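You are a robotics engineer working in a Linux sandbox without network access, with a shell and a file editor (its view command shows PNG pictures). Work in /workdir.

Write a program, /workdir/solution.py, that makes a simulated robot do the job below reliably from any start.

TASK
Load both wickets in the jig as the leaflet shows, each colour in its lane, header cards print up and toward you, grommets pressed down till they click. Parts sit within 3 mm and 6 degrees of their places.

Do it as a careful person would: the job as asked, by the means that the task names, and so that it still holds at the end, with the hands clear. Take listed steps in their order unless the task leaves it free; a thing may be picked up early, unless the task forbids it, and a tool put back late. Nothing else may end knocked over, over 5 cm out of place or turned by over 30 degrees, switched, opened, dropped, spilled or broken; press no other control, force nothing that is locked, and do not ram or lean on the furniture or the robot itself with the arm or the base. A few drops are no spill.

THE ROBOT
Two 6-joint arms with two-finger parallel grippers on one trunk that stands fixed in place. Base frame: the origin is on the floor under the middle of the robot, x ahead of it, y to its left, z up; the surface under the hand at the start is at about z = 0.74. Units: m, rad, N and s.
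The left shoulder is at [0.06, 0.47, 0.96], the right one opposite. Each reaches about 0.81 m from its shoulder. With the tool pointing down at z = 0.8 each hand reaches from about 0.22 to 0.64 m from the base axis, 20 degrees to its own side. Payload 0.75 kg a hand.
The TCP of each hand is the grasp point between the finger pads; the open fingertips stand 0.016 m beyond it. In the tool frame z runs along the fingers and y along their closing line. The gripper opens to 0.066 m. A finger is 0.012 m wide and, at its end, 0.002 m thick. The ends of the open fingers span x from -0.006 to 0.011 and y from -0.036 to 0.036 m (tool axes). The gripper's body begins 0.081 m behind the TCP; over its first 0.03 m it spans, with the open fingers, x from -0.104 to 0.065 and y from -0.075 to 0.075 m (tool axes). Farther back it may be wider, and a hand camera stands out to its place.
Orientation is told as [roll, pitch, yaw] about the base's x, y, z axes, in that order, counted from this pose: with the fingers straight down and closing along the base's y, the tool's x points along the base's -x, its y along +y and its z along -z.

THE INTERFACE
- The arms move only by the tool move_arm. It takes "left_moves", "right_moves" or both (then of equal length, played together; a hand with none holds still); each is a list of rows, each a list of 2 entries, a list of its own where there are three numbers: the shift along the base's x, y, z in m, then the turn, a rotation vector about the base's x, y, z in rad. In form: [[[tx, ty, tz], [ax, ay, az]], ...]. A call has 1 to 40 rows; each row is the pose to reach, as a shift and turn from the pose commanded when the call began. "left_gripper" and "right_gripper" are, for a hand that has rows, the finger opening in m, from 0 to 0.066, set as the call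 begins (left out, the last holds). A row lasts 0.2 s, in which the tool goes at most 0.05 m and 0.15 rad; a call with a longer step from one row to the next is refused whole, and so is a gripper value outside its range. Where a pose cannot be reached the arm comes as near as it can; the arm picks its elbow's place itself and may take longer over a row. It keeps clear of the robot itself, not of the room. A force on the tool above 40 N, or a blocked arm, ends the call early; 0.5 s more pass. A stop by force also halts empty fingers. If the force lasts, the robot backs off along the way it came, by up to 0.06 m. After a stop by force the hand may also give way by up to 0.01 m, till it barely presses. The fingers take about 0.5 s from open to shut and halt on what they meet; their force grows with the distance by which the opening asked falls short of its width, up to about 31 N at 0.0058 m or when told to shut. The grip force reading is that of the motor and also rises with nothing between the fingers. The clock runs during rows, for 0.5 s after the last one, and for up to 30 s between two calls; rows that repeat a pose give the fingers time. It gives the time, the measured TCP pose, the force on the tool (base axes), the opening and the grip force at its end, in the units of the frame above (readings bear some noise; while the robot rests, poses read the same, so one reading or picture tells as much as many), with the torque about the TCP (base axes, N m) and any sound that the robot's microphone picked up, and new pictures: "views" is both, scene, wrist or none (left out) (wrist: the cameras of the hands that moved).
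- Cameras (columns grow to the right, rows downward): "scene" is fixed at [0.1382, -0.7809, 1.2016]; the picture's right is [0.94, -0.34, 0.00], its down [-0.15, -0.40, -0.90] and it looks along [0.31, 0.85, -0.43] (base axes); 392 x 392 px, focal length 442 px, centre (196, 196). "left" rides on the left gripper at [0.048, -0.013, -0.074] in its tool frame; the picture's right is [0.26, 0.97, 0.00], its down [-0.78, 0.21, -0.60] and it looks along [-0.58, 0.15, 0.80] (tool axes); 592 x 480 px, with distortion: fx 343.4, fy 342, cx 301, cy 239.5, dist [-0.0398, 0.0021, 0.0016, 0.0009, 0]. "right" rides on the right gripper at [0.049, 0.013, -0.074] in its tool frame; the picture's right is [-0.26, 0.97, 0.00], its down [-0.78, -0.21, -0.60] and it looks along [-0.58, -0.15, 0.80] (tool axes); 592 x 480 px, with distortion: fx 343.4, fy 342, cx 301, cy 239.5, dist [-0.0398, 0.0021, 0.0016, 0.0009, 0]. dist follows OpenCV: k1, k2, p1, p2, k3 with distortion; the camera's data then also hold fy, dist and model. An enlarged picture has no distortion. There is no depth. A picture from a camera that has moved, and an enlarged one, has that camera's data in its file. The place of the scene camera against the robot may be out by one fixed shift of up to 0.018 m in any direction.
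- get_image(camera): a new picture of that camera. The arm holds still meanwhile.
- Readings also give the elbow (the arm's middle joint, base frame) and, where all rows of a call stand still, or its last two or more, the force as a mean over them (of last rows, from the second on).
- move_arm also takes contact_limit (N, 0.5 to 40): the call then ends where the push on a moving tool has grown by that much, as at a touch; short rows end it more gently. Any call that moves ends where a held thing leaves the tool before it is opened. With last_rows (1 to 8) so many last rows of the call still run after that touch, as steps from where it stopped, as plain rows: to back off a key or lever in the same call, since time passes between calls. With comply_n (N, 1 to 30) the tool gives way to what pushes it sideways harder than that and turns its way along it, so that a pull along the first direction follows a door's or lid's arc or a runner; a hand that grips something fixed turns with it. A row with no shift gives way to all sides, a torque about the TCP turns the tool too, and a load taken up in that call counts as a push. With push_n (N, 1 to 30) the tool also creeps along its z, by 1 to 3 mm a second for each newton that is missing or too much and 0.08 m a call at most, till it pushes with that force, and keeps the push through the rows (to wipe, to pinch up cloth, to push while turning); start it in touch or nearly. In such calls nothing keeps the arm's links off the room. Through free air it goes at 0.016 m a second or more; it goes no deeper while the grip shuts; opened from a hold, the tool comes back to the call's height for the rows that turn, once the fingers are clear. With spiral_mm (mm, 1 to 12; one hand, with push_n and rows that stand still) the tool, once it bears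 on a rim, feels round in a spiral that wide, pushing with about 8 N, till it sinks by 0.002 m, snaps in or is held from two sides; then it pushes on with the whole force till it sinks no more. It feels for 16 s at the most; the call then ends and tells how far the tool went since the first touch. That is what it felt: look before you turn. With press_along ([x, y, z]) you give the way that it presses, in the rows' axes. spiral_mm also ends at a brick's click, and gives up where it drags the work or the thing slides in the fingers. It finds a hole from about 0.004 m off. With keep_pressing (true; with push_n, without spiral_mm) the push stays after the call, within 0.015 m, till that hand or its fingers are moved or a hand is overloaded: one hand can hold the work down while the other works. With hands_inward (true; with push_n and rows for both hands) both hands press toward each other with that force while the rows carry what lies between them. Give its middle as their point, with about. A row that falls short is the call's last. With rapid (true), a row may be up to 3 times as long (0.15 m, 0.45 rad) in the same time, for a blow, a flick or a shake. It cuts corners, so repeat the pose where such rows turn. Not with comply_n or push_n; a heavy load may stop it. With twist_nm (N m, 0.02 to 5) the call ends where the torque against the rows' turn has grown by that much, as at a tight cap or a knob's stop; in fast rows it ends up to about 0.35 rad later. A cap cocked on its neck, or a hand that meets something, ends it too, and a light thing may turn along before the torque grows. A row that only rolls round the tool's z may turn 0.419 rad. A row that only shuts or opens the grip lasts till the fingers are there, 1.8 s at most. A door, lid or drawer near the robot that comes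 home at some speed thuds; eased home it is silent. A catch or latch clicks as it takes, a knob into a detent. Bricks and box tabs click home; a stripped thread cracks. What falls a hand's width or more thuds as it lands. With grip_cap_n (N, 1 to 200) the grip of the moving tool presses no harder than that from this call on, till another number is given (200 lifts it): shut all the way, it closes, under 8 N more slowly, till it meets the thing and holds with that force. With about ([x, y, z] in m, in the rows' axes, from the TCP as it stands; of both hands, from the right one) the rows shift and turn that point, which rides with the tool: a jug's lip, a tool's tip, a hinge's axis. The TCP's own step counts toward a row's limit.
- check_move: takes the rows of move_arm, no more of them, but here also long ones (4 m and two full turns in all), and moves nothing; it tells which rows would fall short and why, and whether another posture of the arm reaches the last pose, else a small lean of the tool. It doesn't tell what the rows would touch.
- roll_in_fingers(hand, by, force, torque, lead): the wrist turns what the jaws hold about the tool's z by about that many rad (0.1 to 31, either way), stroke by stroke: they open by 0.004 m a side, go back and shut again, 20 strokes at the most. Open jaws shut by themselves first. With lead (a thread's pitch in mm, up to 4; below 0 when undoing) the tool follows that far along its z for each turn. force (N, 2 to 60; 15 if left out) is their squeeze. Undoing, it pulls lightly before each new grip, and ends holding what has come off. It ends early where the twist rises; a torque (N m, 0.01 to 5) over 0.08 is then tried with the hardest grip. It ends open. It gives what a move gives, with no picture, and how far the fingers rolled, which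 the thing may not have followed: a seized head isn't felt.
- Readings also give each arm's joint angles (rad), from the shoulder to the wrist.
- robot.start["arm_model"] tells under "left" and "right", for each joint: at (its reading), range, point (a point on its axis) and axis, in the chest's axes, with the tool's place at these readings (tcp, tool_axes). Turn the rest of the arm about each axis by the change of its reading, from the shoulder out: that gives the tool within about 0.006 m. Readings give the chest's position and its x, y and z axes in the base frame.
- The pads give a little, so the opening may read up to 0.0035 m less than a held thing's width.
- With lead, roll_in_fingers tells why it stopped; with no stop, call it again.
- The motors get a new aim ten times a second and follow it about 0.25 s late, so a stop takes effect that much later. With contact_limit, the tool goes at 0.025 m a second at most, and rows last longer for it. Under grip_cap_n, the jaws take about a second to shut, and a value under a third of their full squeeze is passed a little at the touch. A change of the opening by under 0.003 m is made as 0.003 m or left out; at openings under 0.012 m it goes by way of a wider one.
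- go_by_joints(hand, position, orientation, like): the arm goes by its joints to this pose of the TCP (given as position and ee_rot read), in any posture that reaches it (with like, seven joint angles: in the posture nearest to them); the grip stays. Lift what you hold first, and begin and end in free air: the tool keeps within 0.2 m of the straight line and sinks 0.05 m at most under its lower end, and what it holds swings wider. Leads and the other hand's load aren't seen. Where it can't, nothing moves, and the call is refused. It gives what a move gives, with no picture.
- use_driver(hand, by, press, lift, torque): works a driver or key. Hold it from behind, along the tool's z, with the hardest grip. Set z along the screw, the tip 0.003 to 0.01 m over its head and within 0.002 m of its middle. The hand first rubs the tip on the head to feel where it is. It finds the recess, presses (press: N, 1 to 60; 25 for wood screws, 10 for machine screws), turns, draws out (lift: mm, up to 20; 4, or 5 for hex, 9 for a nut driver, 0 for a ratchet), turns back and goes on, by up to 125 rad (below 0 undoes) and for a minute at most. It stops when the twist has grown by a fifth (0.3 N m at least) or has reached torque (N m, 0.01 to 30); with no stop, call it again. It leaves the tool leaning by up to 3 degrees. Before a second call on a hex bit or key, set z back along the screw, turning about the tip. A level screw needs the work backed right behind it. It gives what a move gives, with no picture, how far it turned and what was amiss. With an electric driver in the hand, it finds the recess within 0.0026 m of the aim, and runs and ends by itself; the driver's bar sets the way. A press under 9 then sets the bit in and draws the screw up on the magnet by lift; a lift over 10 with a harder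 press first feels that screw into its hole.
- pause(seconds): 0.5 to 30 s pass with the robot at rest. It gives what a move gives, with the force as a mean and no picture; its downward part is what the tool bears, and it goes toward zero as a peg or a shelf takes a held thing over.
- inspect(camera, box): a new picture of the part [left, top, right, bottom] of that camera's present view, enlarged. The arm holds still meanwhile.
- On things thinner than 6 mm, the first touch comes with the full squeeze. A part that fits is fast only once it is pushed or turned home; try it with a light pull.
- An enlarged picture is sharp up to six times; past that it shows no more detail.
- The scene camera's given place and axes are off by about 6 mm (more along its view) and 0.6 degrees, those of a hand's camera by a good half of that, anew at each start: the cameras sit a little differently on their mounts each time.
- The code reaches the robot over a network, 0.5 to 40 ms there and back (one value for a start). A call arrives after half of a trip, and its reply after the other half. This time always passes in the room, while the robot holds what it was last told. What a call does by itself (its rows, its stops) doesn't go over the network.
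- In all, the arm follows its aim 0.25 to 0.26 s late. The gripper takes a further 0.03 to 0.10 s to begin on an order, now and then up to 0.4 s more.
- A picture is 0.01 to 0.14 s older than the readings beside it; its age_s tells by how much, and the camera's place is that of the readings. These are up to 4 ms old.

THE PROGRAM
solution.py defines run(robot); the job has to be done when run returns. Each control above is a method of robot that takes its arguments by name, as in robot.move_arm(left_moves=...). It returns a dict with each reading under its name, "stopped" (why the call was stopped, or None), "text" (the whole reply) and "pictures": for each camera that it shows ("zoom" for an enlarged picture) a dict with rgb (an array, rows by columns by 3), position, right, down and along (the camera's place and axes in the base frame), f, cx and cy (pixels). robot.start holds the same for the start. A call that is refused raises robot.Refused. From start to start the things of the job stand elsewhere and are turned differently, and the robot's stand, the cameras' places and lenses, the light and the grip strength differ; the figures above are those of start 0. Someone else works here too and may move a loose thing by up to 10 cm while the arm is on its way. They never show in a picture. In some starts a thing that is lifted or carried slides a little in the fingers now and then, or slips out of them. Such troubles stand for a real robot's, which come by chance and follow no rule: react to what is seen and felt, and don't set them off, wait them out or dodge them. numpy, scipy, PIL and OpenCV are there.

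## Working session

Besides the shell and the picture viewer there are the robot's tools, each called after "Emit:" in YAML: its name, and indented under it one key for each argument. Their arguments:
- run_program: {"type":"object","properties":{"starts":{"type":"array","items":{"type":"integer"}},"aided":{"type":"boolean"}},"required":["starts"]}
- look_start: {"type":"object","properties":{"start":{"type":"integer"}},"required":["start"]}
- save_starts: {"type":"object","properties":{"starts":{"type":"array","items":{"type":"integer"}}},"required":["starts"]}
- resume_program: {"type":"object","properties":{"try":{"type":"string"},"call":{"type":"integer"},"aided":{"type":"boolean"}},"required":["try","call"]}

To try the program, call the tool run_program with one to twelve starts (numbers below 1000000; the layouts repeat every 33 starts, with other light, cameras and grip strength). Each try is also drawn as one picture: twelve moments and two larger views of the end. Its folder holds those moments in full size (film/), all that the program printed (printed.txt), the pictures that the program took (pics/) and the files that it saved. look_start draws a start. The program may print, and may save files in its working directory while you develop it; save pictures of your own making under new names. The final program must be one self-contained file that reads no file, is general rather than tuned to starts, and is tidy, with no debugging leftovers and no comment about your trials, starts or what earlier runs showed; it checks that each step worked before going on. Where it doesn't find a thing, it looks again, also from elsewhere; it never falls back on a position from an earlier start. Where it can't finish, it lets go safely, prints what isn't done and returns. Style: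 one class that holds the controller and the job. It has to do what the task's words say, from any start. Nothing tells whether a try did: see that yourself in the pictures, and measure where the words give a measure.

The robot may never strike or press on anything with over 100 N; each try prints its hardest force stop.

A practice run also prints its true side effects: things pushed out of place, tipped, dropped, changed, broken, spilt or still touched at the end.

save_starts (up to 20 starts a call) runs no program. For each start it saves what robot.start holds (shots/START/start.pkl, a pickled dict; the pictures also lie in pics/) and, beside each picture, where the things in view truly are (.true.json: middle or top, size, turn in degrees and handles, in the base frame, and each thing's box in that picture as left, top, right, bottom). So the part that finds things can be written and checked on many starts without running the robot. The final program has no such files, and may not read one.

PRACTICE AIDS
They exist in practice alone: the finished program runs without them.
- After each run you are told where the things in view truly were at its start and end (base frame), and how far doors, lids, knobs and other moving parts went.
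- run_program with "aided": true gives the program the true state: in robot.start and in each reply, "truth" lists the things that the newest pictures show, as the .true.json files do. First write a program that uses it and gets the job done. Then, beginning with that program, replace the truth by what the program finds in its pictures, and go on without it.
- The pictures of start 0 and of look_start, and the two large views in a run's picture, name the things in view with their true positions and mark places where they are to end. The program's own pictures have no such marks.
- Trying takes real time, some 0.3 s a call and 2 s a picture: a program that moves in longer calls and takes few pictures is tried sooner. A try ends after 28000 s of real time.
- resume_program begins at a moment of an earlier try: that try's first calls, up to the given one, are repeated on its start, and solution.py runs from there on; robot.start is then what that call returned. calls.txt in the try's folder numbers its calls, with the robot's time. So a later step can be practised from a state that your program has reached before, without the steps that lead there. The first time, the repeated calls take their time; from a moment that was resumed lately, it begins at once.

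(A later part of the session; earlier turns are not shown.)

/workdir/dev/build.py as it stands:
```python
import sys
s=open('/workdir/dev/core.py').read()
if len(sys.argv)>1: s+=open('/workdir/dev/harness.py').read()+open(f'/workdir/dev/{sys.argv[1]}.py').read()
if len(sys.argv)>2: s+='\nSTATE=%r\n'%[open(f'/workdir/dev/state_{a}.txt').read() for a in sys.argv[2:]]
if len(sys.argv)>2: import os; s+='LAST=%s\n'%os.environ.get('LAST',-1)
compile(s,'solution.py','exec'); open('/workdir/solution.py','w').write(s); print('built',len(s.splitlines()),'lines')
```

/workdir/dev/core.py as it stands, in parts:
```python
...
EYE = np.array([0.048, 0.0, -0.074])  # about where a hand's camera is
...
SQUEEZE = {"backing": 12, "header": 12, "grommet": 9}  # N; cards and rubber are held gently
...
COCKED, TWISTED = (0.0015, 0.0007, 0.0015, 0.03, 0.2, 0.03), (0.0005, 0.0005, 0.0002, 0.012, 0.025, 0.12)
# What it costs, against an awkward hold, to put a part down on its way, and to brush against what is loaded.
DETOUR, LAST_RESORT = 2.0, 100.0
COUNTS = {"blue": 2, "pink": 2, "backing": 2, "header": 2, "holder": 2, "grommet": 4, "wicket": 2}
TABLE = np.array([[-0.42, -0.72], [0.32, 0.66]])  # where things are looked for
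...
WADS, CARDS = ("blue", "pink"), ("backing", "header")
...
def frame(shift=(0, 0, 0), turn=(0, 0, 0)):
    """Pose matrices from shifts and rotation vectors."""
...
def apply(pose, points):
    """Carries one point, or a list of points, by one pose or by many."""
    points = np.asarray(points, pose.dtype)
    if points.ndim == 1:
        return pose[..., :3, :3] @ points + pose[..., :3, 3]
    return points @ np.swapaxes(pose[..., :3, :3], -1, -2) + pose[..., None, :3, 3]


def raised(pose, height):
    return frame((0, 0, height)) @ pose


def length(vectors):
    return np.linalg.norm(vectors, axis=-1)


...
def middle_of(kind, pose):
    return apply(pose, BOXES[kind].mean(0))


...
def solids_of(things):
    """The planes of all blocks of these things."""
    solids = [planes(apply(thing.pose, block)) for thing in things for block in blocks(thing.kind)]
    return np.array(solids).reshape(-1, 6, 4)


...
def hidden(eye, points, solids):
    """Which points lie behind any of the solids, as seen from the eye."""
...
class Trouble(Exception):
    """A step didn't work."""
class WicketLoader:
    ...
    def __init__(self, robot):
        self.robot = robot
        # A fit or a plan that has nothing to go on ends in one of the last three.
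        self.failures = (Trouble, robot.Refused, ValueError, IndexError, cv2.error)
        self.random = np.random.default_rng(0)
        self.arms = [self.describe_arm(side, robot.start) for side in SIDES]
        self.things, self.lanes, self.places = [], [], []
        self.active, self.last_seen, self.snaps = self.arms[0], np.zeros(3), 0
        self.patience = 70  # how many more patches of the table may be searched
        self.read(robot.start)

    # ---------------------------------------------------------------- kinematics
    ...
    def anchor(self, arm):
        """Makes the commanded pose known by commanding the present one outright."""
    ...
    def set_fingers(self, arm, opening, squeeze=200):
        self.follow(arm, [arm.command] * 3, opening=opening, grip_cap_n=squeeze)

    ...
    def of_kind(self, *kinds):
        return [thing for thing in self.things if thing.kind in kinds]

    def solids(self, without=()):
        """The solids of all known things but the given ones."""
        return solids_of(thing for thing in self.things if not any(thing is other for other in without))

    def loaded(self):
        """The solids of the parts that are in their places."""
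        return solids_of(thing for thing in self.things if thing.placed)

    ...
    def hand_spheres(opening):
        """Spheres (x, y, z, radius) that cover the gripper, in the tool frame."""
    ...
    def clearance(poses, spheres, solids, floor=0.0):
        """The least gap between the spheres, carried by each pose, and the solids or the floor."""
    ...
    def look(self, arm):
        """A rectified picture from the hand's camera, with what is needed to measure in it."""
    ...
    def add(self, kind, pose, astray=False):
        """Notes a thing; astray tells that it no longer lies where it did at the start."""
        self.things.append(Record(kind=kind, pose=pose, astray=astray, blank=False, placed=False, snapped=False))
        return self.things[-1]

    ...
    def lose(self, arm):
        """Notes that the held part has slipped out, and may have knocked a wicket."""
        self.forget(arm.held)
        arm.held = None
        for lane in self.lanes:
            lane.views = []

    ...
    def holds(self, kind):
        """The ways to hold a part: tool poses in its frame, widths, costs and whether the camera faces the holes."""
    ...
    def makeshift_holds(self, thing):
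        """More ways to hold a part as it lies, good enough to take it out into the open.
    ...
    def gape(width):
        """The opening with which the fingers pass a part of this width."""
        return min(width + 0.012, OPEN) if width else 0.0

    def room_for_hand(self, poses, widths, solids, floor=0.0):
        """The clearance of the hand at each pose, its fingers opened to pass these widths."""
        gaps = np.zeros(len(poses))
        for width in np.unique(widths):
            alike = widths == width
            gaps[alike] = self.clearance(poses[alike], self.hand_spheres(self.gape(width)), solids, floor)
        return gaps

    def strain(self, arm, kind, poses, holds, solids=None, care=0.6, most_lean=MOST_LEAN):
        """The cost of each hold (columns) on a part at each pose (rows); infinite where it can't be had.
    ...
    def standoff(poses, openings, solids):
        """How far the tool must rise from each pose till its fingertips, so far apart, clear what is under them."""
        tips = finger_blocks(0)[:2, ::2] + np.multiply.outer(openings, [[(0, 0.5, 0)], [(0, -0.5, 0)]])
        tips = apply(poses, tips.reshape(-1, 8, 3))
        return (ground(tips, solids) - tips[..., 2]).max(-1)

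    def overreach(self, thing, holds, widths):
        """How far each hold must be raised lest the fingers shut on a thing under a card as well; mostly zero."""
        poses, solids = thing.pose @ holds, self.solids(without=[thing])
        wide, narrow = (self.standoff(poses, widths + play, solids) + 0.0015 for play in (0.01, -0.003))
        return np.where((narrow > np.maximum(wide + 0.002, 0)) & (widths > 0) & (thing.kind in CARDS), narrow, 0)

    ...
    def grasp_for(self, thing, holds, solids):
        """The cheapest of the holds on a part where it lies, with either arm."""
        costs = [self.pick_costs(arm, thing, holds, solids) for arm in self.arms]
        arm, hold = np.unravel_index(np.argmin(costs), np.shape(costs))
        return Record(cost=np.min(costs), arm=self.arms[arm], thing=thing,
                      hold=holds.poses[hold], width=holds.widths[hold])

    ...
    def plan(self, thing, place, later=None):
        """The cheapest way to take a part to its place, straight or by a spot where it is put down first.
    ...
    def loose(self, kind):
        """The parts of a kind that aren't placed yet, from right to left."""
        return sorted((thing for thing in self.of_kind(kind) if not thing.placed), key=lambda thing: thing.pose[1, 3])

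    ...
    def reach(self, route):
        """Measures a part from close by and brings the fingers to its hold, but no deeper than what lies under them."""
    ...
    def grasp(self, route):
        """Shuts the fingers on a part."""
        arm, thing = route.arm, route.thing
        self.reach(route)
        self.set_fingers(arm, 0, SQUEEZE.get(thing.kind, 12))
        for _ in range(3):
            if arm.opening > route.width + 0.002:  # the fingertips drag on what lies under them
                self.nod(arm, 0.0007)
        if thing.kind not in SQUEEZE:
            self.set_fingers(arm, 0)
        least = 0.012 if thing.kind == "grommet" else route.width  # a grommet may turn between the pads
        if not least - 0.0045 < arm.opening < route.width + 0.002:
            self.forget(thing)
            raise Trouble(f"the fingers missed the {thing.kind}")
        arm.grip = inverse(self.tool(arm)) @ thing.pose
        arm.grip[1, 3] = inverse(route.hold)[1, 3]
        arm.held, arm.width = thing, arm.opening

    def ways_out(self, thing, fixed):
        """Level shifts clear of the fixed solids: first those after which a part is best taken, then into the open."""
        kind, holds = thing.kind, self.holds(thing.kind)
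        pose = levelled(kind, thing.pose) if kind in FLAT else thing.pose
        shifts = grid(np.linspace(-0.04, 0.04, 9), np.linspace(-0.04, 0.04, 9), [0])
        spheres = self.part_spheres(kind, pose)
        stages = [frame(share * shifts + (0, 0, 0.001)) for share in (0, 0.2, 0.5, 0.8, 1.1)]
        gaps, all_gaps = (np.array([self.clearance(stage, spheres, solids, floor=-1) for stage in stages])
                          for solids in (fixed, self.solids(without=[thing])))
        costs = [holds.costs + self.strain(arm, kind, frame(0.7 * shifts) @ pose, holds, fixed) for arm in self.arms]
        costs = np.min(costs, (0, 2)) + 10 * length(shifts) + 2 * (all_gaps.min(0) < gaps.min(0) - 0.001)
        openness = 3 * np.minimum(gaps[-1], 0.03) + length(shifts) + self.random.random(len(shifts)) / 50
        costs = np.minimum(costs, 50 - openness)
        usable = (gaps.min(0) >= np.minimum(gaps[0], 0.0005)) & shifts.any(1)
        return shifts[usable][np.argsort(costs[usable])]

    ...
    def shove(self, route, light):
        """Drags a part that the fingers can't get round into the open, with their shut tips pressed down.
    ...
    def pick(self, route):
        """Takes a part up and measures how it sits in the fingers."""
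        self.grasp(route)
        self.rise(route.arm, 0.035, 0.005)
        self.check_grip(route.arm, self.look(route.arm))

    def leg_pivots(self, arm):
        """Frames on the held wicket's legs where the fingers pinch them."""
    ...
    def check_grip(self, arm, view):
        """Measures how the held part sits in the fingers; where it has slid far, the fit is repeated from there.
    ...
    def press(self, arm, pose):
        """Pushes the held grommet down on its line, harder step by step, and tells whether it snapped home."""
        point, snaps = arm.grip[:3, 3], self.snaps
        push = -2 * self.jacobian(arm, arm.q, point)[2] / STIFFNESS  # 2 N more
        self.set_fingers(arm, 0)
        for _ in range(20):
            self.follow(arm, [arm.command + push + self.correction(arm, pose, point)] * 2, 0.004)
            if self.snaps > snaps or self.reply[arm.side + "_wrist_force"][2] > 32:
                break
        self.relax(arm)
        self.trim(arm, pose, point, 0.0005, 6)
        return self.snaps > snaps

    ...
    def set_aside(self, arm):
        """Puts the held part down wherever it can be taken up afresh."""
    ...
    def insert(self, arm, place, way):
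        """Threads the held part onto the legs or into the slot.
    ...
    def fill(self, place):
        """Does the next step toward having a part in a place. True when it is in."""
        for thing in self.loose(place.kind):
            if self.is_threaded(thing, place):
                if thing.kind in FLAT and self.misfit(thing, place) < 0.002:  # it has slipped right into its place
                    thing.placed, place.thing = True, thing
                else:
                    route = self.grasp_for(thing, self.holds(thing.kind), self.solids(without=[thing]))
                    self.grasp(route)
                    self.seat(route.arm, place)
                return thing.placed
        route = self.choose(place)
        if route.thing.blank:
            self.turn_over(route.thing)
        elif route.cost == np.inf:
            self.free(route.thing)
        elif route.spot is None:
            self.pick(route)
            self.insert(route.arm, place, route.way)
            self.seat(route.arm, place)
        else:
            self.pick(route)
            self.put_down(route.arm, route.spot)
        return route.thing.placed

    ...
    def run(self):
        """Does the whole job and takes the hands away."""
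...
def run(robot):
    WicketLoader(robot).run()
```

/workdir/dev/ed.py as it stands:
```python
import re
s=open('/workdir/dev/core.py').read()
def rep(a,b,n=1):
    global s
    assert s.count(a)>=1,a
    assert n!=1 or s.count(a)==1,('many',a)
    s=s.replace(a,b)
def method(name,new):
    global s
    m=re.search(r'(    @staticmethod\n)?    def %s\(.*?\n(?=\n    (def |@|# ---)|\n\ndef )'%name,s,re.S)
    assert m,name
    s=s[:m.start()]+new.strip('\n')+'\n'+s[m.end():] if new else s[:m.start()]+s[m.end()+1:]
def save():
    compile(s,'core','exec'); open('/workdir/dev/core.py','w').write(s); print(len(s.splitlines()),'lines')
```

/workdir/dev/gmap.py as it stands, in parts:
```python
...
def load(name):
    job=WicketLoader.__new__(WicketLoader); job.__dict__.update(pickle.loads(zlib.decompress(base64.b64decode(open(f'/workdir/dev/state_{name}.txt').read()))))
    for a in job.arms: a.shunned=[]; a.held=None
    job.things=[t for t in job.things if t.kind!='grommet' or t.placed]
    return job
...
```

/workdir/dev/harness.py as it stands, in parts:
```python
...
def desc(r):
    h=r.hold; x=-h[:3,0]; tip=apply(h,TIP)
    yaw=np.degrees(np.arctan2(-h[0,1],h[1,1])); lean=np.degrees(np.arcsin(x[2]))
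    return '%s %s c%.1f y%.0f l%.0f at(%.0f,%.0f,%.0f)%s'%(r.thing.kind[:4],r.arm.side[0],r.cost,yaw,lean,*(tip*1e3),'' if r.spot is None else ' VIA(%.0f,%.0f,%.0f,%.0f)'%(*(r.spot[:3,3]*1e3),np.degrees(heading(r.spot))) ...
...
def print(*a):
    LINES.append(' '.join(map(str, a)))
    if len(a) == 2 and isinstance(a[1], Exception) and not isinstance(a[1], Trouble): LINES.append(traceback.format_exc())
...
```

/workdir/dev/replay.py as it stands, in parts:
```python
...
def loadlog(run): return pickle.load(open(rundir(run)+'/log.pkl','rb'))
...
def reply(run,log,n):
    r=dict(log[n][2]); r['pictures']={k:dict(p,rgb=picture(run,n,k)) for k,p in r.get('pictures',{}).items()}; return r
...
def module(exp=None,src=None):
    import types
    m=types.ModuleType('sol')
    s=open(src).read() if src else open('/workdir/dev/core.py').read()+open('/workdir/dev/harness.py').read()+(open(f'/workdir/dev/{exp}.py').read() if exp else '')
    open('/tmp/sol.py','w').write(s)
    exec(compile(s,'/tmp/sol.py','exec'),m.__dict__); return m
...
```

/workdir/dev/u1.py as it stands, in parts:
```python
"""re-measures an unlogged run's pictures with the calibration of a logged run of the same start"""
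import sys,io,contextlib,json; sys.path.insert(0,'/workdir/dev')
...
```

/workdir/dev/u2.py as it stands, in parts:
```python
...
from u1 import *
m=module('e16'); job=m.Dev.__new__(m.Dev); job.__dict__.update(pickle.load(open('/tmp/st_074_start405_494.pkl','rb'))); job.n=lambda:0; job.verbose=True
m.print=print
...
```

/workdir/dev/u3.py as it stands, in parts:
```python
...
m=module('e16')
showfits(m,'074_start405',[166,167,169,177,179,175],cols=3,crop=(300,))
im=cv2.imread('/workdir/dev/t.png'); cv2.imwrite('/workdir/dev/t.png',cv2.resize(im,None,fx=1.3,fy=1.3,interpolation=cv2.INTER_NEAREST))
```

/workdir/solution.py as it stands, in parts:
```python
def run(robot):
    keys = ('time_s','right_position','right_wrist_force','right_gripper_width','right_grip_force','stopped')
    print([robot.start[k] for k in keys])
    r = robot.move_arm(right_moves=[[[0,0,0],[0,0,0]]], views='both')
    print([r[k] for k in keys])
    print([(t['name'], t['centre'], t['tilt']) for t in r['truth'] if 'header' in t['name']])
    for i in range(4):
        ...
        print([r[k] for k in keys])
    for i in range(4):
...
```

```bash
cd /workdir && cat > /tmp/e.py <<'EOF'
import sys; sys.path.insert(0,'/workdir/dev')
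import ed
ed.rep('''        self.things, self.lanes, self.places = [], [], []
''','''        self.things, self.lanes, self.places, self.misses = [], [], [], []
''')
ed.rep('''                self.anchor(arm)
                raise Trouble(f"the {arm.side} arm was stopped: {reason}")
''','''                self.anchor(arm)
                raise Trouble(f"the {arm.side} arm was stopped: {reason}")
            if arm.held and arm.opening < arm.width / 2:
                self.lose(arm)
                raise Trouble(f"the {arm.side} hand is empty")
''')
ed.rep('''        for arm in self.arms:
            if arm.held and arm.opening < arm.width / 2:
                self.lose(arm)
            if arm.held and not any''','''        for arm in self.arms:
            if arm.held and arm.opening < arm.width / 2:
                self.lose(arm)
            if arm.held and not any''')
ed.rep('''        with suppress(Trouble):
            self.check_grip(arm, self.look(arm))
''','''        view = self.look(arm)
        with suppress(Trouble):
            self.check_grip(arm, view)
''')
ed.method('pick_costs','''
    def pick_costs(self, arm, thing, holds, solids):
        """The cost of each hold on a part where it lies.

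        A stray one may be hidden from the camera, lie on a stack, or be so near a leg that a finger would shut on that.
        """
        costs = holds.costs + self.strain(arm, thing.kind, thing.pose[None], holds, solids)[0]
        if thing.astray:
            tools = thing.pose @ holds.poses
            costs += 3 * hidden(middle_of(thing.kind, thing.pose), apply(raised(tools, 0.03), EYE), solids)
            costs += 8 * (self.overreach(thing, holds.poses, holds.widths) > 0)
            legs = solids_of(wicket for wicket in self.of_kind("wicket") if wicket is not thing)
            costs[self.room_for_hand(tools, holds.widths - BERTH, legs, floor=-1) < 0.001] = np.inf
        return costs
''')
ed.save()
EOF
grep -n "gape\|0.012" dev/core.py | grep -v "^.*BOXES" | head -40
```

```text
52:    "grommet": ((-0.007, -0.007, 0), (0.007, 0.007, 0.012)),
60:COCKED, TWISTED = (0.0015, 0.0007, 0.0015, 0.03, 0.2, 0.03), (0.0005, 0.0005, 0.0002, 0.012, 0.025, 0.12)
514:        commands = self.commands(arm, path, np.clip(arm.command - arm.q - self.lead(arm.q, arm.ways), -0.012, 0.012))
616:        spots = [np.linspace(a + radius, b - radius, 1 + int(np.ceil((b - a - 2 * radius) / 0.012 - 1e-6)))
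789:                              grid([0], np.linspace(-0.012, 0.012, 5), [LEG_RADIUS])])
981:                fit = self.locate("jig", guess, [view], (0.012, 0.012, 0.012, 0.03, 0.03, 0.05), without=known)
1106:                pose = self.fit_resting(kind, guess, self.best_views(kind, guess, views), 0.012).pose
1174:            poses = poses[length(middle_of(kind, poses) - middle_of(kind, poses[0])) > 0.012]
1289:            widths = np.round(0.012 * abs(poses[:, 2, 1]) + 0.014 * length(poses[:, :2, 1]), 3)
1302:    def gape(width):
1304:        return min(width + 0.012, OPEN) if width else 0.0
1311:            gaps[alike] = self.clearance(poses[alike], self.hand_spheres(self.gape(width)), solids, floor)
1506:        opening = self.widest(raised(thing.pose @ hold, clear), self.gape(route.width))
1514:        standoff = self.standoff(thing.pose @ hold, self.gape(route.width), self.solids())[0] - 0.0005
1516:        self.set_fingers(arm, self.gape(route.width))
1530:        least = 0.012 if thing.kind == "grommet" else route.width  # a grommet may turn between the pads
1677:        self.set_fingers(arm, self.gape(arm.opening + 0.002))
1687:        self.settle(arm, raised(spot, 0.012) @ inverse(arm.grip))
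1747:        self.rise(arm, mouth[2, 3] + 0.012 - arm.held.pose[2, 3])
1789:            self.nod(arm, 0.012)
1790:            self.rise(arm, 0.012)
```

```bash
cd /workdir && cat > /tmp/e.py <<'EOF'
import sys; sys.path.insert(0,'/workdir/dev')
import ed
ed.rep('''        self.things, self.lanes, self.places = [], [], []
''','''        self.things, self.lanes, self.places, self.misses = [], [], [], []
''')
ed.rep('''            if self.reply["stopped"]:
                reason, arm.stopped = self.reply["stopped"], True
                if arm.held and "left the tool" in reason:
                    self.lose(arm)
                self.anchor(arm)
''','''            reason = self.reply["stopped"]
            if arm.held and ("left the tool" in str(reason) or arm.opening < arm.width / 2):
                reason = f"the {arm.held.kind} has slipped out"
                self.lose(arm)
            if reason:
                arm.stopped = True
                self.anchor(arm)
''')
ed.rep('''            if arm.held and arm.opening < arm.width / 2:
                self.lose(arm)
            if arm.held and not any''','''            if arm.held and not any''')
ed.rep('''        with suppress(Trouble):
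            self.check_grip(arm, self.look(arm))
''','''        view = self.look(arm)
        with suppress(Trouble):
            self.check_grip(arm, view)
''')
ed.method('room_for_hand','''
    def room_for_hand(self, poses, widths, solids, floor=0.0, shut=False):
        """The clearance of the hand at each pose, its fingers opened to pass these widths, or shut on them."""
        gaps = np.zeros(len(poses))
        for width in np.unique(widths):
            alike, opening = widths == width, width if shut else self.gape(width)
            gaps[alike] = self.clearance(poses[alike], self.hand_spheres(opening), solids, floor)
        return gaps
''')
ed.method('pick_costs','''
    def pick_costs(self, arm, thing, holds, solids):
        """The cost of each hold on a part where it lies.

        A stray one may be hidden from the camera, lie on a stack, or be so near a leg that a finger would shut on that.
        """
        costs = holds.costs + self.strain(arm, thing.kind, thing.pose[None], holds, solids)[0]
        if thing.astray:
            tools = thing.pose @ holds.poses
            legs = solids_of(wicket for wicket in self.of_kind("wicket") if wicket is not thing)
            costs += 3 * hidden(middle_of(thing.kind, thing.pose), apply(raised(tools, 0.03), EYE), solids)
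            costs += 8 * (self.overreach(thing, holds.poses, holds.widths) > 0)
            costs[self.room_for_hand(tools, holds.widths, legs, floor=-1, shut=True) < 0.001] = np.inf
        return costs
''')
ed.save()
EOF
python /tmp/e.py
cat > dev/u9.py <<'EOF'
"""state for resuming 073_start405 with the header lying on the wad"""
import sys,base64,zlib; sys.path.insert(0,'/workdir/dev')
from u1 import *
d=pickle.load(open('/tmp/st_074_start405_494.pkl','rb')); st=reply('074_start405',loadlog('074_start405')['log'],0)
d['start0']=dict(st,pictures={k:dict(p,rgb=np.zeros(p['rgb'].shape,'u1')) for k,p in st['pictures'].items()}); d.pop('reply'); d['misses']=[]
for a in d['arms']: a.rectify=None; a.sightings=[]
head=max((t for t in d['things'] if t.kind=='header'),key=lambda t:t.pose[1,3]); d['things']=[t for t in d['things'] if t is not head]; d['last_seen']=np.array([-.01,.052,0])
open('/workdir/dev/state_405_lying.txt','w').write(base64.b64encode(zlib.compress(pickle.dumps(d))).decode())
m=module('e16'); job=m.Dev.__new__(m.Dev); job.__dict__.update(d); job.n=lambda:0; m.print=print
place=[p for p in job.places if not p.thing][0]
for x in (-.0175,-.022,-.026,-.032,-.04):
    t=job.add('header',m.frame((x,.052,.058))); t.astray=True; r=job.plan(t,place); print(x,m.desc(r))
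    job.things.pop()
EOF
python dev/u9.py
```

```text
2012 lines
-0.0175 head r c13.1 y-0 l35 at(-1,0,1)
-0.022 head r c13.0 y-0 l35 at(-1,0,1)
-0.026 head r c12.9 y-0 l35 at(-1,0,1)
-0.032 head r c12.8 y-0 l35 at(-1,0,1)
-0.04 head r c12.7 y-0 l35 at(-1,0,1)
```

```bash
cd /workdir && cat > /tmp/e.py <<'EOF'
import sys; sys.path.insert(0,'/workdir/dev')
import ed
ed.rep('''        self.things, self.lanes, self.places, self.misses = [], [], [], []
''','''        self.things, self.lanes, self.places = [], [], []
''')
ed.rep('''        self.patience = 70  # how many more patches of the table may be searched
''','''        self.patience = 70  # how many more patches of the table may be searched
        self.misses = 0  # how often in a row the fingers have shut without bringing a part up
''')
ed.rep('''        self.reach(route)
        self.set_fingers(arm, 0, SQUEEZE''','''        self.reach(route)
        self.misses += 1
        self.set_fingers(arm, 0, SQUEEZE''')
ed.rep('''        self.check_grip(route.arm, self.look(route.arm))
''','''        self.check_grip(route.arm, self.look(route.arm))
        self.misses = 0
''')
ed.rep('''        arm, thing = route.arm, route.thing
        self.reach(route)
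        start = frame(route.run_up)''','''        arm, thing, self.misses = route.arm, route.thing, 0
        self.reach(route)
        start = frame(route.run_up)''')
ed.rep('''        for _ in range(20):
            try:
                self.recover()''','''        self.misses = 0
        for _ in range(20):
            try:
                self.recover()''')
ed.method('free','''
    def is_stubborn(self, thing):
        """Whether a stray part keeps escaping the fingers, so that it had better be moved first."""
        return thing.astray and thing.kind != "wicket" and self.misses >= 2

    def free(self, thing):
        """Brings a part that can't be taken to its place from where it lies into a better position."""
        route = self.grasp_for(thing, self.makeshift_holds(thing), self.solids(without=[thing]))
        light = [other for other in self.loose("grommet") if other is not thing]
        if route.cost > LAST_RESORT or self.is_stubborn(thing):
            for shift in self.ways_out(thing, self.solids(without=[thing, *light])):
                stroke = self.stroke(thing, shift)
                if stroke.cost < np.inf:
                    return self.shove(stroke, light)
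        self.pick(route)
        self.set_aside(route.arm)
''')
ed.rep('''        elif route.cost == np.inf:
            self.free(route.thing)''','''        elif route.cost == np.inf or self.is_stubborn(route.thing):
            self.free(route.thing)''')
ed.method('overreach','''
    def overreach(self, kind, poses, widths, solids):
        """How far each tool pose must be raised lest the fingers shut on a thing under a card as well; mostly zero."""
        wide, narrow = (self.standoff(poses, widths + play, solids) + 0.0015 for play in (0.01, -0.003))
        return np.where((narrow > np.maximum(wide + 0.002, 0)) & (widths > 0) & (kind in CARDS), narrow, 0)
''')
ed.rep('''            costs += 8 * (self.overreach(thing, holds.poses, holds.widths) > 0)
''','''            costs += FLUSH * (self.overreach(thing.kind, tools, holds.widths, solids) > 0)
''')
ed.rep('''        standoff = self.standoff(thing.pose @ hold, self.gape(route.width), self.solids())[0] - 0.0005
        pose = raised(thing.pose @ hold, max(standoff, self.overreach(thing, hold, route.width)[0]))
''','''        standoff = self.standoff(thing.pose @ hold, self.gape(route.width), self.solids())[0] - 0.0005
        overreach = self.overreach(thing.kind, thing.pose @ hold, route.width, self.solids(without=[thing]))[0]
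        pose = raised(thing.pose @ hold, max(standoff, overreach))
''')
ed.rep('''        costs = [holds.costs + self.strain(arm, kind, frame(0.7 * shifts) @ pose, holds, fixed) for arm in self.arms]
        costs = np.min(costs, (0, 2)) + 10 * length(shifts) + 2 * (all_gaps.min(0) < gaps.min(0) - 0.001)
''','''        ends = frame(0.7 * shifts) @ pose
        costs = holds.costs + np.minimum(*(self.strain(arm, kind, ends, holds, fixed) for arm in self.arms))
        if kind in CARDS:
            costs += FLUSH * (self.overreach(kind, ends[:, None] @ holds.poses, holds.widths, fixed) > 0)
        costs = costs.min(1) + 10 * length(shifts) + 2 * (all_gaps.min(0) < gaps.min(0) - 0.001)
''')
ed.rep('''# What it costs, against an awkward hold, to put a part down on its way, and to brush against what is loaded.
DETOUR, LAST_RESORT = 2.0, 100.0
''','''# What it costs, against an awkward hold, to put a part down on its way, to pinch a card that lies flush with
# what is under it, and to brush against what is loaded.
DETOUR, FLUSH, LAST_RESORT = 2.0, 8.0, 100.0
''')
ed.save()
EOF
python /tmp/e.py; cat >> dev/u9.py <<'EOF'
for x in (-.0175,-.022,-.032,-.06):
    t=job.add('header',m.frame((x,.052,.058))); t.astray=True
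    w=job.ways_out(t,job.solids(without=[t])); print(x,(w[:5,:2]*1e3).tolist(),[round(job.stroke(t,s).cost,1) for s in w[:5]])
    job.things.pop()
EOF
sed -i "s/d\['misses'\]=\[\]/d['misses']=0/" dev/u9.py; python dev/u9.py
cat > dev/e17.py <<'EOF'
VERBOSE = ('header',)
class Enough(BaseException): pass
def experiment(job):
    old = job.recover; job.patience = 25
    for arm in job.arms: job.anchor(arm)
    def recover():
        if sum(x.startswith('Trouble') for x in LINES) > 6 or job.places[8].thing: raise Enough
        old()
    job.recover = recover
    with suppress(Enough): job.run()
    job.robot.get_image(camera='scene')
EOF
python dev/build.py e17 405_lying
```

```text
2025 lines
-0.0175 head r c13.1 y-0 l35 at(-1,0,1)
-0.022 head r c13.0 y-0 l35 at(-1,0,1)
-0.026 head r c12.9 y-0 l35 at(-1,0,1)
-0.032 head r c12.8 y-0 l35 at(-1,0,1)
-0.04 head r c12.7 y-0 l35 at(-1,0,1)
-0.0175 [[-30.0, -40.0], [-40.0, -40.0], [-20.0, -40.0], [-30.0, -30.0], [-40.0, -30.0]] [np.float64(inf), np.float64(inf), np.float64(inf), np.float64(inf), np.float64(inf)]
-0.022 [[-30.0, -40.0], [-20.0, -40.0], [-30.0, -30.0], [-40.0, -40.0], [-40.0, -30.0]] [np.float64(inf), np.float64(inf), np.float64(inf), np.float64(inf), np.float64(inf)]
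-0.032 [[-20.0, -30.0], [-30.0, -30.0], [-20.0, -40.0], [-30.0, -40.0], [-30.0, -20.0]] [np.float64(inf), np.float64(inf), np.float64(inf), np.float64(inf), np.float64(2.6)]
-0.06 [[-10.000000000000002, -10.000000000000002], [-10.000000000000002, -20.0], [0.0, -10.000000000000002], [-20.0, -30.0], [-20.0, -20.0]] [np.float64(2.3), np.float64(2.3), np.float64(2.3), np.float64(inf), np.float64(2.3)]
built 2186 lines
```

Emit:
resume_program:
  try: "073_start405"
  call: 563
  aided: true

```text
start 405: the program ran to its end; ended at 1898 s after 437 calls; force stops 0; side effects: wk wad01 is still touched; wk head0 is still touched; wk head1 is still touched; picture: runs/077_start405/film.png
truly, at the start (base frame, m): wire wicket middle [0.5, 0.193, 0.786], turned -87.0 degrees; backing card middle [0.43, 0.306, 0.756], turned -90.0 degrees; blue bag wad middle [0.398, 0.115, 0.747], turned -90.0 degrees; blue bag wad middle [0.359, 0.206, 0.747], turned -100.0 degrees; header card middle [0.582, 0.305, 0.756], turned -90.0 degrees; wire wicket middle [0.538, -0.208, 0.786], turned -71.0 degrees; backing card middle [0.354, -0.44, 0.756], turned -76.0 degrees; pink bag wad middle [0.389, -0.22, 0.747], turned 93.0 degrees; pink bag wad middle [0.379, -0.314, 0.747], turned -91.0 degrees; header card middle [0.502, -0.402, 0.756], turned -76.0 degrees; rubber grommet middle [0.618, 0.089, 0.746], turned 9.0 degrees; rubber grommet middle [0.546, 0.061, 0.746], turned -8.0 degrees; rubber grommet middle [0.539, -0.329, 0.746], turned 75.0 degrees; rubber grommet middle [0.603, -0.208, 0.746], turned 121.0 degrees; wire holder middle [0.538, -0.208, 0.753], turned -71.0 degrees; card rest middle [0.4, -0.428, 0.747], turned -76.0 degrees
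truly, at the end (base frame, m): backing card middle [0.453, 0.002, 0.768], turned -90.0 degrees; blue bag wad middle [0.454, 0.003, 0.777], turned -90.0 degrees; blue bag wad middle [0.469, 0.008, 0.816], turned -91.0 degrees; header card middle [0.507, 0.01, 0.836], turned -90.0 degrees; wire wicket middle [0.53, -0.102, 0.786], turned -90.0 degrees; backing card middle [0.453, -0.101, 0.768], turned -90.0 degrees; pink bag wad middle [0.452, -0.102, 0.791], turned -90.0 degrees; pink bag wad middle [0.452, -0.102, 0.777], turned -90.0 degrees; header card middle [0.491, 0.008, 0.836], turned -91.0 degrees; rubber grommet middle [0.618, 0.089, 0.746], turned 9.0 degrees; rubber grommet middle [0.546, 0.061, 0.746], turned -8.0 degrees; rubber grommet middle [0.603, -0.208, 0.746], turned 121.0 degrees; wire holder middle [0.499, 0.194, 0.753], turned -86.0 degrees; wire holder middle [0.536, -0.209, 0.753], turned -71.0 degrees; card rest middle [0.477, 0.306, 0.747], turned -90.0 degrees; leaflet middle [0.8, -0.133, 0.873], turned -91.0 degrees
real 637 s ["Trouble: the header doesn't show in its place", "Trouble: the header isn't where it was", "Trouble: the header isn't where it was", "Trouble: the header isn't where it was", "Trouble: the header isn't where it was", 'Trouble: the right arm stays off its aim', 'Trouble: the right arm stays off its aim']
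```

```bash
cd /workdir && grep -v " recognis\| fit_anyho" runs/077_start405/dev.txt | cut -c1-160 | head -80
```

```text
  [10] best_fit header 7s #0 0.78 0.81 0.62 0.83 0.94 0.36 0.95 0.42 0.58 0.72 -> 0.95
  [17] best_fit header 4s #10 0.46 0.66 0.46 0.64 0.90 0.60 0.43 0.99 0.38 0.42 -> 0.99
  [17] FOUND header [-23.  52.  60.] y-1 t0 true[ 0.  1. -0.] y-1 t0
[17] PICK head r c13.1 y-0 l35 at(-1,0,1)
  [20] #21 fit_resti head s0.99 n135 c0.9 (0.1 0.2 -0.8|0.2 -0.1 -0.1)
  [22] #22 fit_resti head s0.99 n136 c0.9 (0.2 -0.0 0.1|0.0 -0.1 -0.0)
  [22] PRINT 0.099 1.00
  [32] shut 55.7 mm 10 N
  [34] #23 check_gri head s0.99 n132 c0.9 (0.1 -0.2 0.5|-0.1 -1.1 -0.0)
  [34] #24 check_gri head s0.99 n132 c0.9 (0.1 -0.3 0.5|-0.1 -1.1 -0.0)
  [42] #25 check_gri head s0.51 n130 c0.9 (1.5 0.4 3.9|-0.1 1.6 -0.2)
  [42] #26 check_gri head s0.99 n137 c0.9 (-2.0 -0.7 12.6|-0.1 -8.5 -0.5)
  [42] #27 check_gri head s1.00 n135 c0.9 (-0.0 -0.0 0.0|-0.0 0.0 -0.0)
  [42] #28 check_gri head s1.00 n135 c0.9 (-0.0 -0.0 0.0|-0.0 -0.0 0.0)
  [42] #29 measure_w wick s1.00 n2 c1.0 (-0.1 0.0 -0.5|0.2 -2.1 -0.1)
  [55] thread x12 (-0.3 -4.6 -15.5)
  [56] #30 check_gri head s0.50 n107 c0.1 (1.1 -1.5 0.5|0.8 1.6 -0.4)
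  [56] #31 check_gri head s0.66 n86 c0.0 (1.2 0.6 -1.8|0.5 13.0 -0.7)
  [56] #32 check_gri head s0.71 n85 c0.0 (-1.0 0.3 0.4|-0.1 0.3 -0.1)
  [56] #33 check_gri head s0.72 n85 c0.0 (-1.8 0.6 0.6|0.0 0.6 -0.1)
  [62] lower x5 (-0.0 0.7 14.6) [-5.9, -6.7, 0.6]
Trouble: the header doesn't show in its place
  [77] best_fit header 8s #35 0.64 0.39 0.55 0.36 0.40 0.46 0.48 0.28 0.52 0.40 0.64 0.56 0.51 0.37 -> 0.64
  [84] best_fit header 5s #49 0.38 0.32 0.61 0.38 0.40 0.48 0.69 0.65 0.76 0.75 0.43 0.45 -> 0.76
  [84] #61 fit_resti head s0.32 n68 c0.7 (-0.9 0.3 -0.2|-0.0 -0.0 -0.8)
  [84] FOUND header [-7. 52. 79.] y2 t82 true[-18.   1.  17.] y1 t16
[84] PICK head r c10.7 y-0 l-40 at(-1,0,1) VIA(-128,-210,0,132)
  [89] #62 fit_resti head s0.42 n107 c1.0 (0.2 1.9 -2.1|-0.3 -0.0 -0.1)
Trouble: the header isn't where it was
  [96] best_fit header 7s #63 0.68 0.45 0.52 0.41 0.43 0.47 0.34 0.26 0.42 0.45 0.49 0.53 0.28 0.48 -> 0.68
  [103] best_fit header 4s #77 0.13 0.23 0.42 0.62 0.29 0.25 0.45 0.46 0.39 0.50 -> 0.62
  [103] #87 fit_resti head s0.03 n177 c1.0 (-0.3 1.7 0.1|-0.0 0.0 -0.9)
  [103] #88 fit_resti head s0.02 n177 c1.0 (0.2 -2.0 0.1|0.0 -0.0 -1.0)
  [103] #89 fit_resti head s0.09 n65 c0.9 (-0.5 0.3 0.0|0.0 0.0 -0.0)
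  [103] #90 fit_resti head s0.07 n68 c0.9 (0.8 -1.0 -0.0|-0.0 -0.0 -0.3)
  [103] #91 fit_resti head s0.10 n186 c1.0 (-2.3 4.8 0.3|-0.0 -0.0 1.1)
  [103] #92 fit_resti head s0.09 n182 c1.0 (2.2 -1.3 -0.0|0.0 -0.0 0.8)
  [103] #93 fit_resti head s0.10 n162 c0.9 (-2.2 -0.3 0.1|0.0 0.0 1.0)
  [103] #94 fit_resti head s0.10 n162 c0.9 (2.4 0.5 0.1|-0.0 -0.0 1.5)
  [103] #95 fit_resti head s0.14 n171 c0.9 (-3.0 -5.0 -0.8|0.0 0.0 -2.2)
  [103] #96 fit_resti head s0.04 n142 c0.9 (-0.0 0.3 -0.0|0.0 -0.0 0.3)
  [103] #97 fit_resti head s0.13 n165 c0.9 (-0.5 -2.6 -0.4|0.0 0.0 1.5)
  [103] #98 fit_resti head s0.14 n176 c1.0 (-0.5 -3.9 0.4|0.0 -0.0 -3.5)
  [103] #99 fit_resti head s0.10 n164 c0.9 (-5.3 -0.1 0.2|0.0 0.0 0.3)
  [103] #100 fit_resti head s0.10 n164 c0.9 (5.3 0.2 0.2|-0.0 -0.0 0.5)
  [103] #101 fit_resti head s0.05 n57 c0.9 (-0.1 0.2 -0.0|-0.0 -0.0 -0.0)
  [103] #102 fit_resti head s0.09 n57 c0.9 (-0.3 -0.6 -0.1|0.0 0.0 -0.9)
  [110] best_fit header 6s #103 0.18 0.28 0.32 0.29 0.34 0.32 0.31 0.29 0.35 0.35 0.45 0.52 0.55 0.62 -> 0.62
  [117] best_fit header 4s #117 0.30 0.30 0.29 0.33 0.28 0.27 0.50 0.54 0.41 0.43 0.50 0.47 -> 0.54
  [123] best_fit header 7s #129 0.57 0.46 0.52 0.29 0.35 0.36 0.50 0.41 0.56 0.51 -> 0.57
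  [130] best_fit header 4s #139 0.23 0.29 0.37 0.36 0.30 0.26 0.52 0.61 0.40 0.36 -> 0.61
  [130] #149 fit_resti head s0.25 n106 c0.8 (-2.8 1.1 0.1|0.0 -0.0 6.8)
  [130] #150 fit_resti head s0.30 n87 c0.8 (0.3 0.0 -0.1|-0.0 -0.0 1.5)
  [130] #151 fit_resti head s0.06 n159 c1.0 (0.6 0.8 0.1|0.0 -0.0 -0.1)
  [130] #152 fit_resti head s0.05 n159 c1.0 (-0.4 0.5 -0.1|0.0 0.0 -0.2)
  [130] #153 fit_resti head s0.07 n144 c0.9 (3.5 1.9 0.0|-0.0 0.0 1.2)
  [130] #154 fit_resti head s0.04 n155 c0.9 (0.1 -1.6 0.2|0.0 0.0 1.3)
  [130] #155 fit_resti head s0.02 n54 c1.0 (0.1 0.1 0.0|0.0 0.0 0.0)
  [130] #156 fit_resti head s0.00 n56 c1.0 (-0.0 -0.1 0.0|-0.0 -0.0 -0.0)
  [130] #157 fit_resti head s0.29 n78 c0.9 (0.1 -0.5 0.0|-0.0 0.0 3.3)
  [130] #158 fit_resti head s0.21 n47 c0.9 (-0.3 -0.1 0.0|0.0 -0.0 2.6)
  [130] #159 fit_resti head s0.02 n135 c1.0 (0.2 -0.1 0.0|0.0 -0.0 -0.1)
  [130] #160 fit_resti head s0.01 n135 c1.0 (0.0 -0.0 0.0|-0.0 -0.0 0.1)
  [130] #161 fit_resti head s0.11 n146 c1.0 (-0.7 1.5 0.2|-0.0 -0.0 0.6)
  [130] #162 fit_resti head s0.06 n151 c0.9 (-2.2 -1.5 0.1|0.0 -0.0 1.1)
  [130] #163 fit_resti head s0.04 n72 c1.0 (-0.1 -0.0 -0.0|-0.0 -0.0 0.0)
  [130] #164 fit_resti head s0.00 n72 c1.0 (0.0 0.0 0.0|-0.0 0.0 -0.0)
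  [137] best_fit header 7s #165 0.65 0.48 0.58 0.44 0.40 0.46 0.38 0.42 0.47 0.46 0.67 0.17 1.00 0.00 0.45 0.54 -> 0.58
  [144] best_fit header 4s #181 0.22 0.28 0.42 0.32 0.30 0.29 0.57 0.59 0.42 0.42 0.51 0.56 -> 0.59
  [150] best_fit header 6s #193 0.53 0.61 0.60 0.59 0.33 0.31 0.34 0.33 -> 0.61
  [157] best_fit header 4s #201 0.11 0.23 0.27 0.21 0.31 0.34 0.49 0.47 0.42 0.45 
  [157] #211 fit_resti head s0.22 n201 c0.6 (-1.0 -1.2 0.8|0.0 -0.0 5.8)
  [157] #212 fit_resti head s0.20 n192 c0.6 (0.4 5.9 -0.5|0.0 -0.0 6.3)
  [157] #213 fit_resti head s0.34 n207 c0.7 (-2.3 0.9 -2.4|0.0 0.0 1.5)
  [157] #214 fit_resti head s0.33 n207 c0.7 (2.5 -0.7 -2.4|-0.0 0.0 2.0)
  [163] best_fit header 6s #215 0.00 0.00 1.00 1.00 0.03 0.04 0.02 0.04 
  [163] #223 fit_resti head s0.10 n128 c1.0 (0.8 1.6 -0.0|-0.0 0.0 -1.8)
  [163] #224 fit_resti head s0.07 n129 c1.0 (-0.8 -2.0 -0.0|0.0 -0.0 -1.7)
  [163] #225 fit_resti head s0.03 n110 c1.0 (-0.3 0.1 -0.0|0.0 -0.0 0.0)
  [163] #226 fit_resti head s0.04 n110 c1.0 (0.2 -0.1 -0.0|-0.0 0.0 0.0)
```

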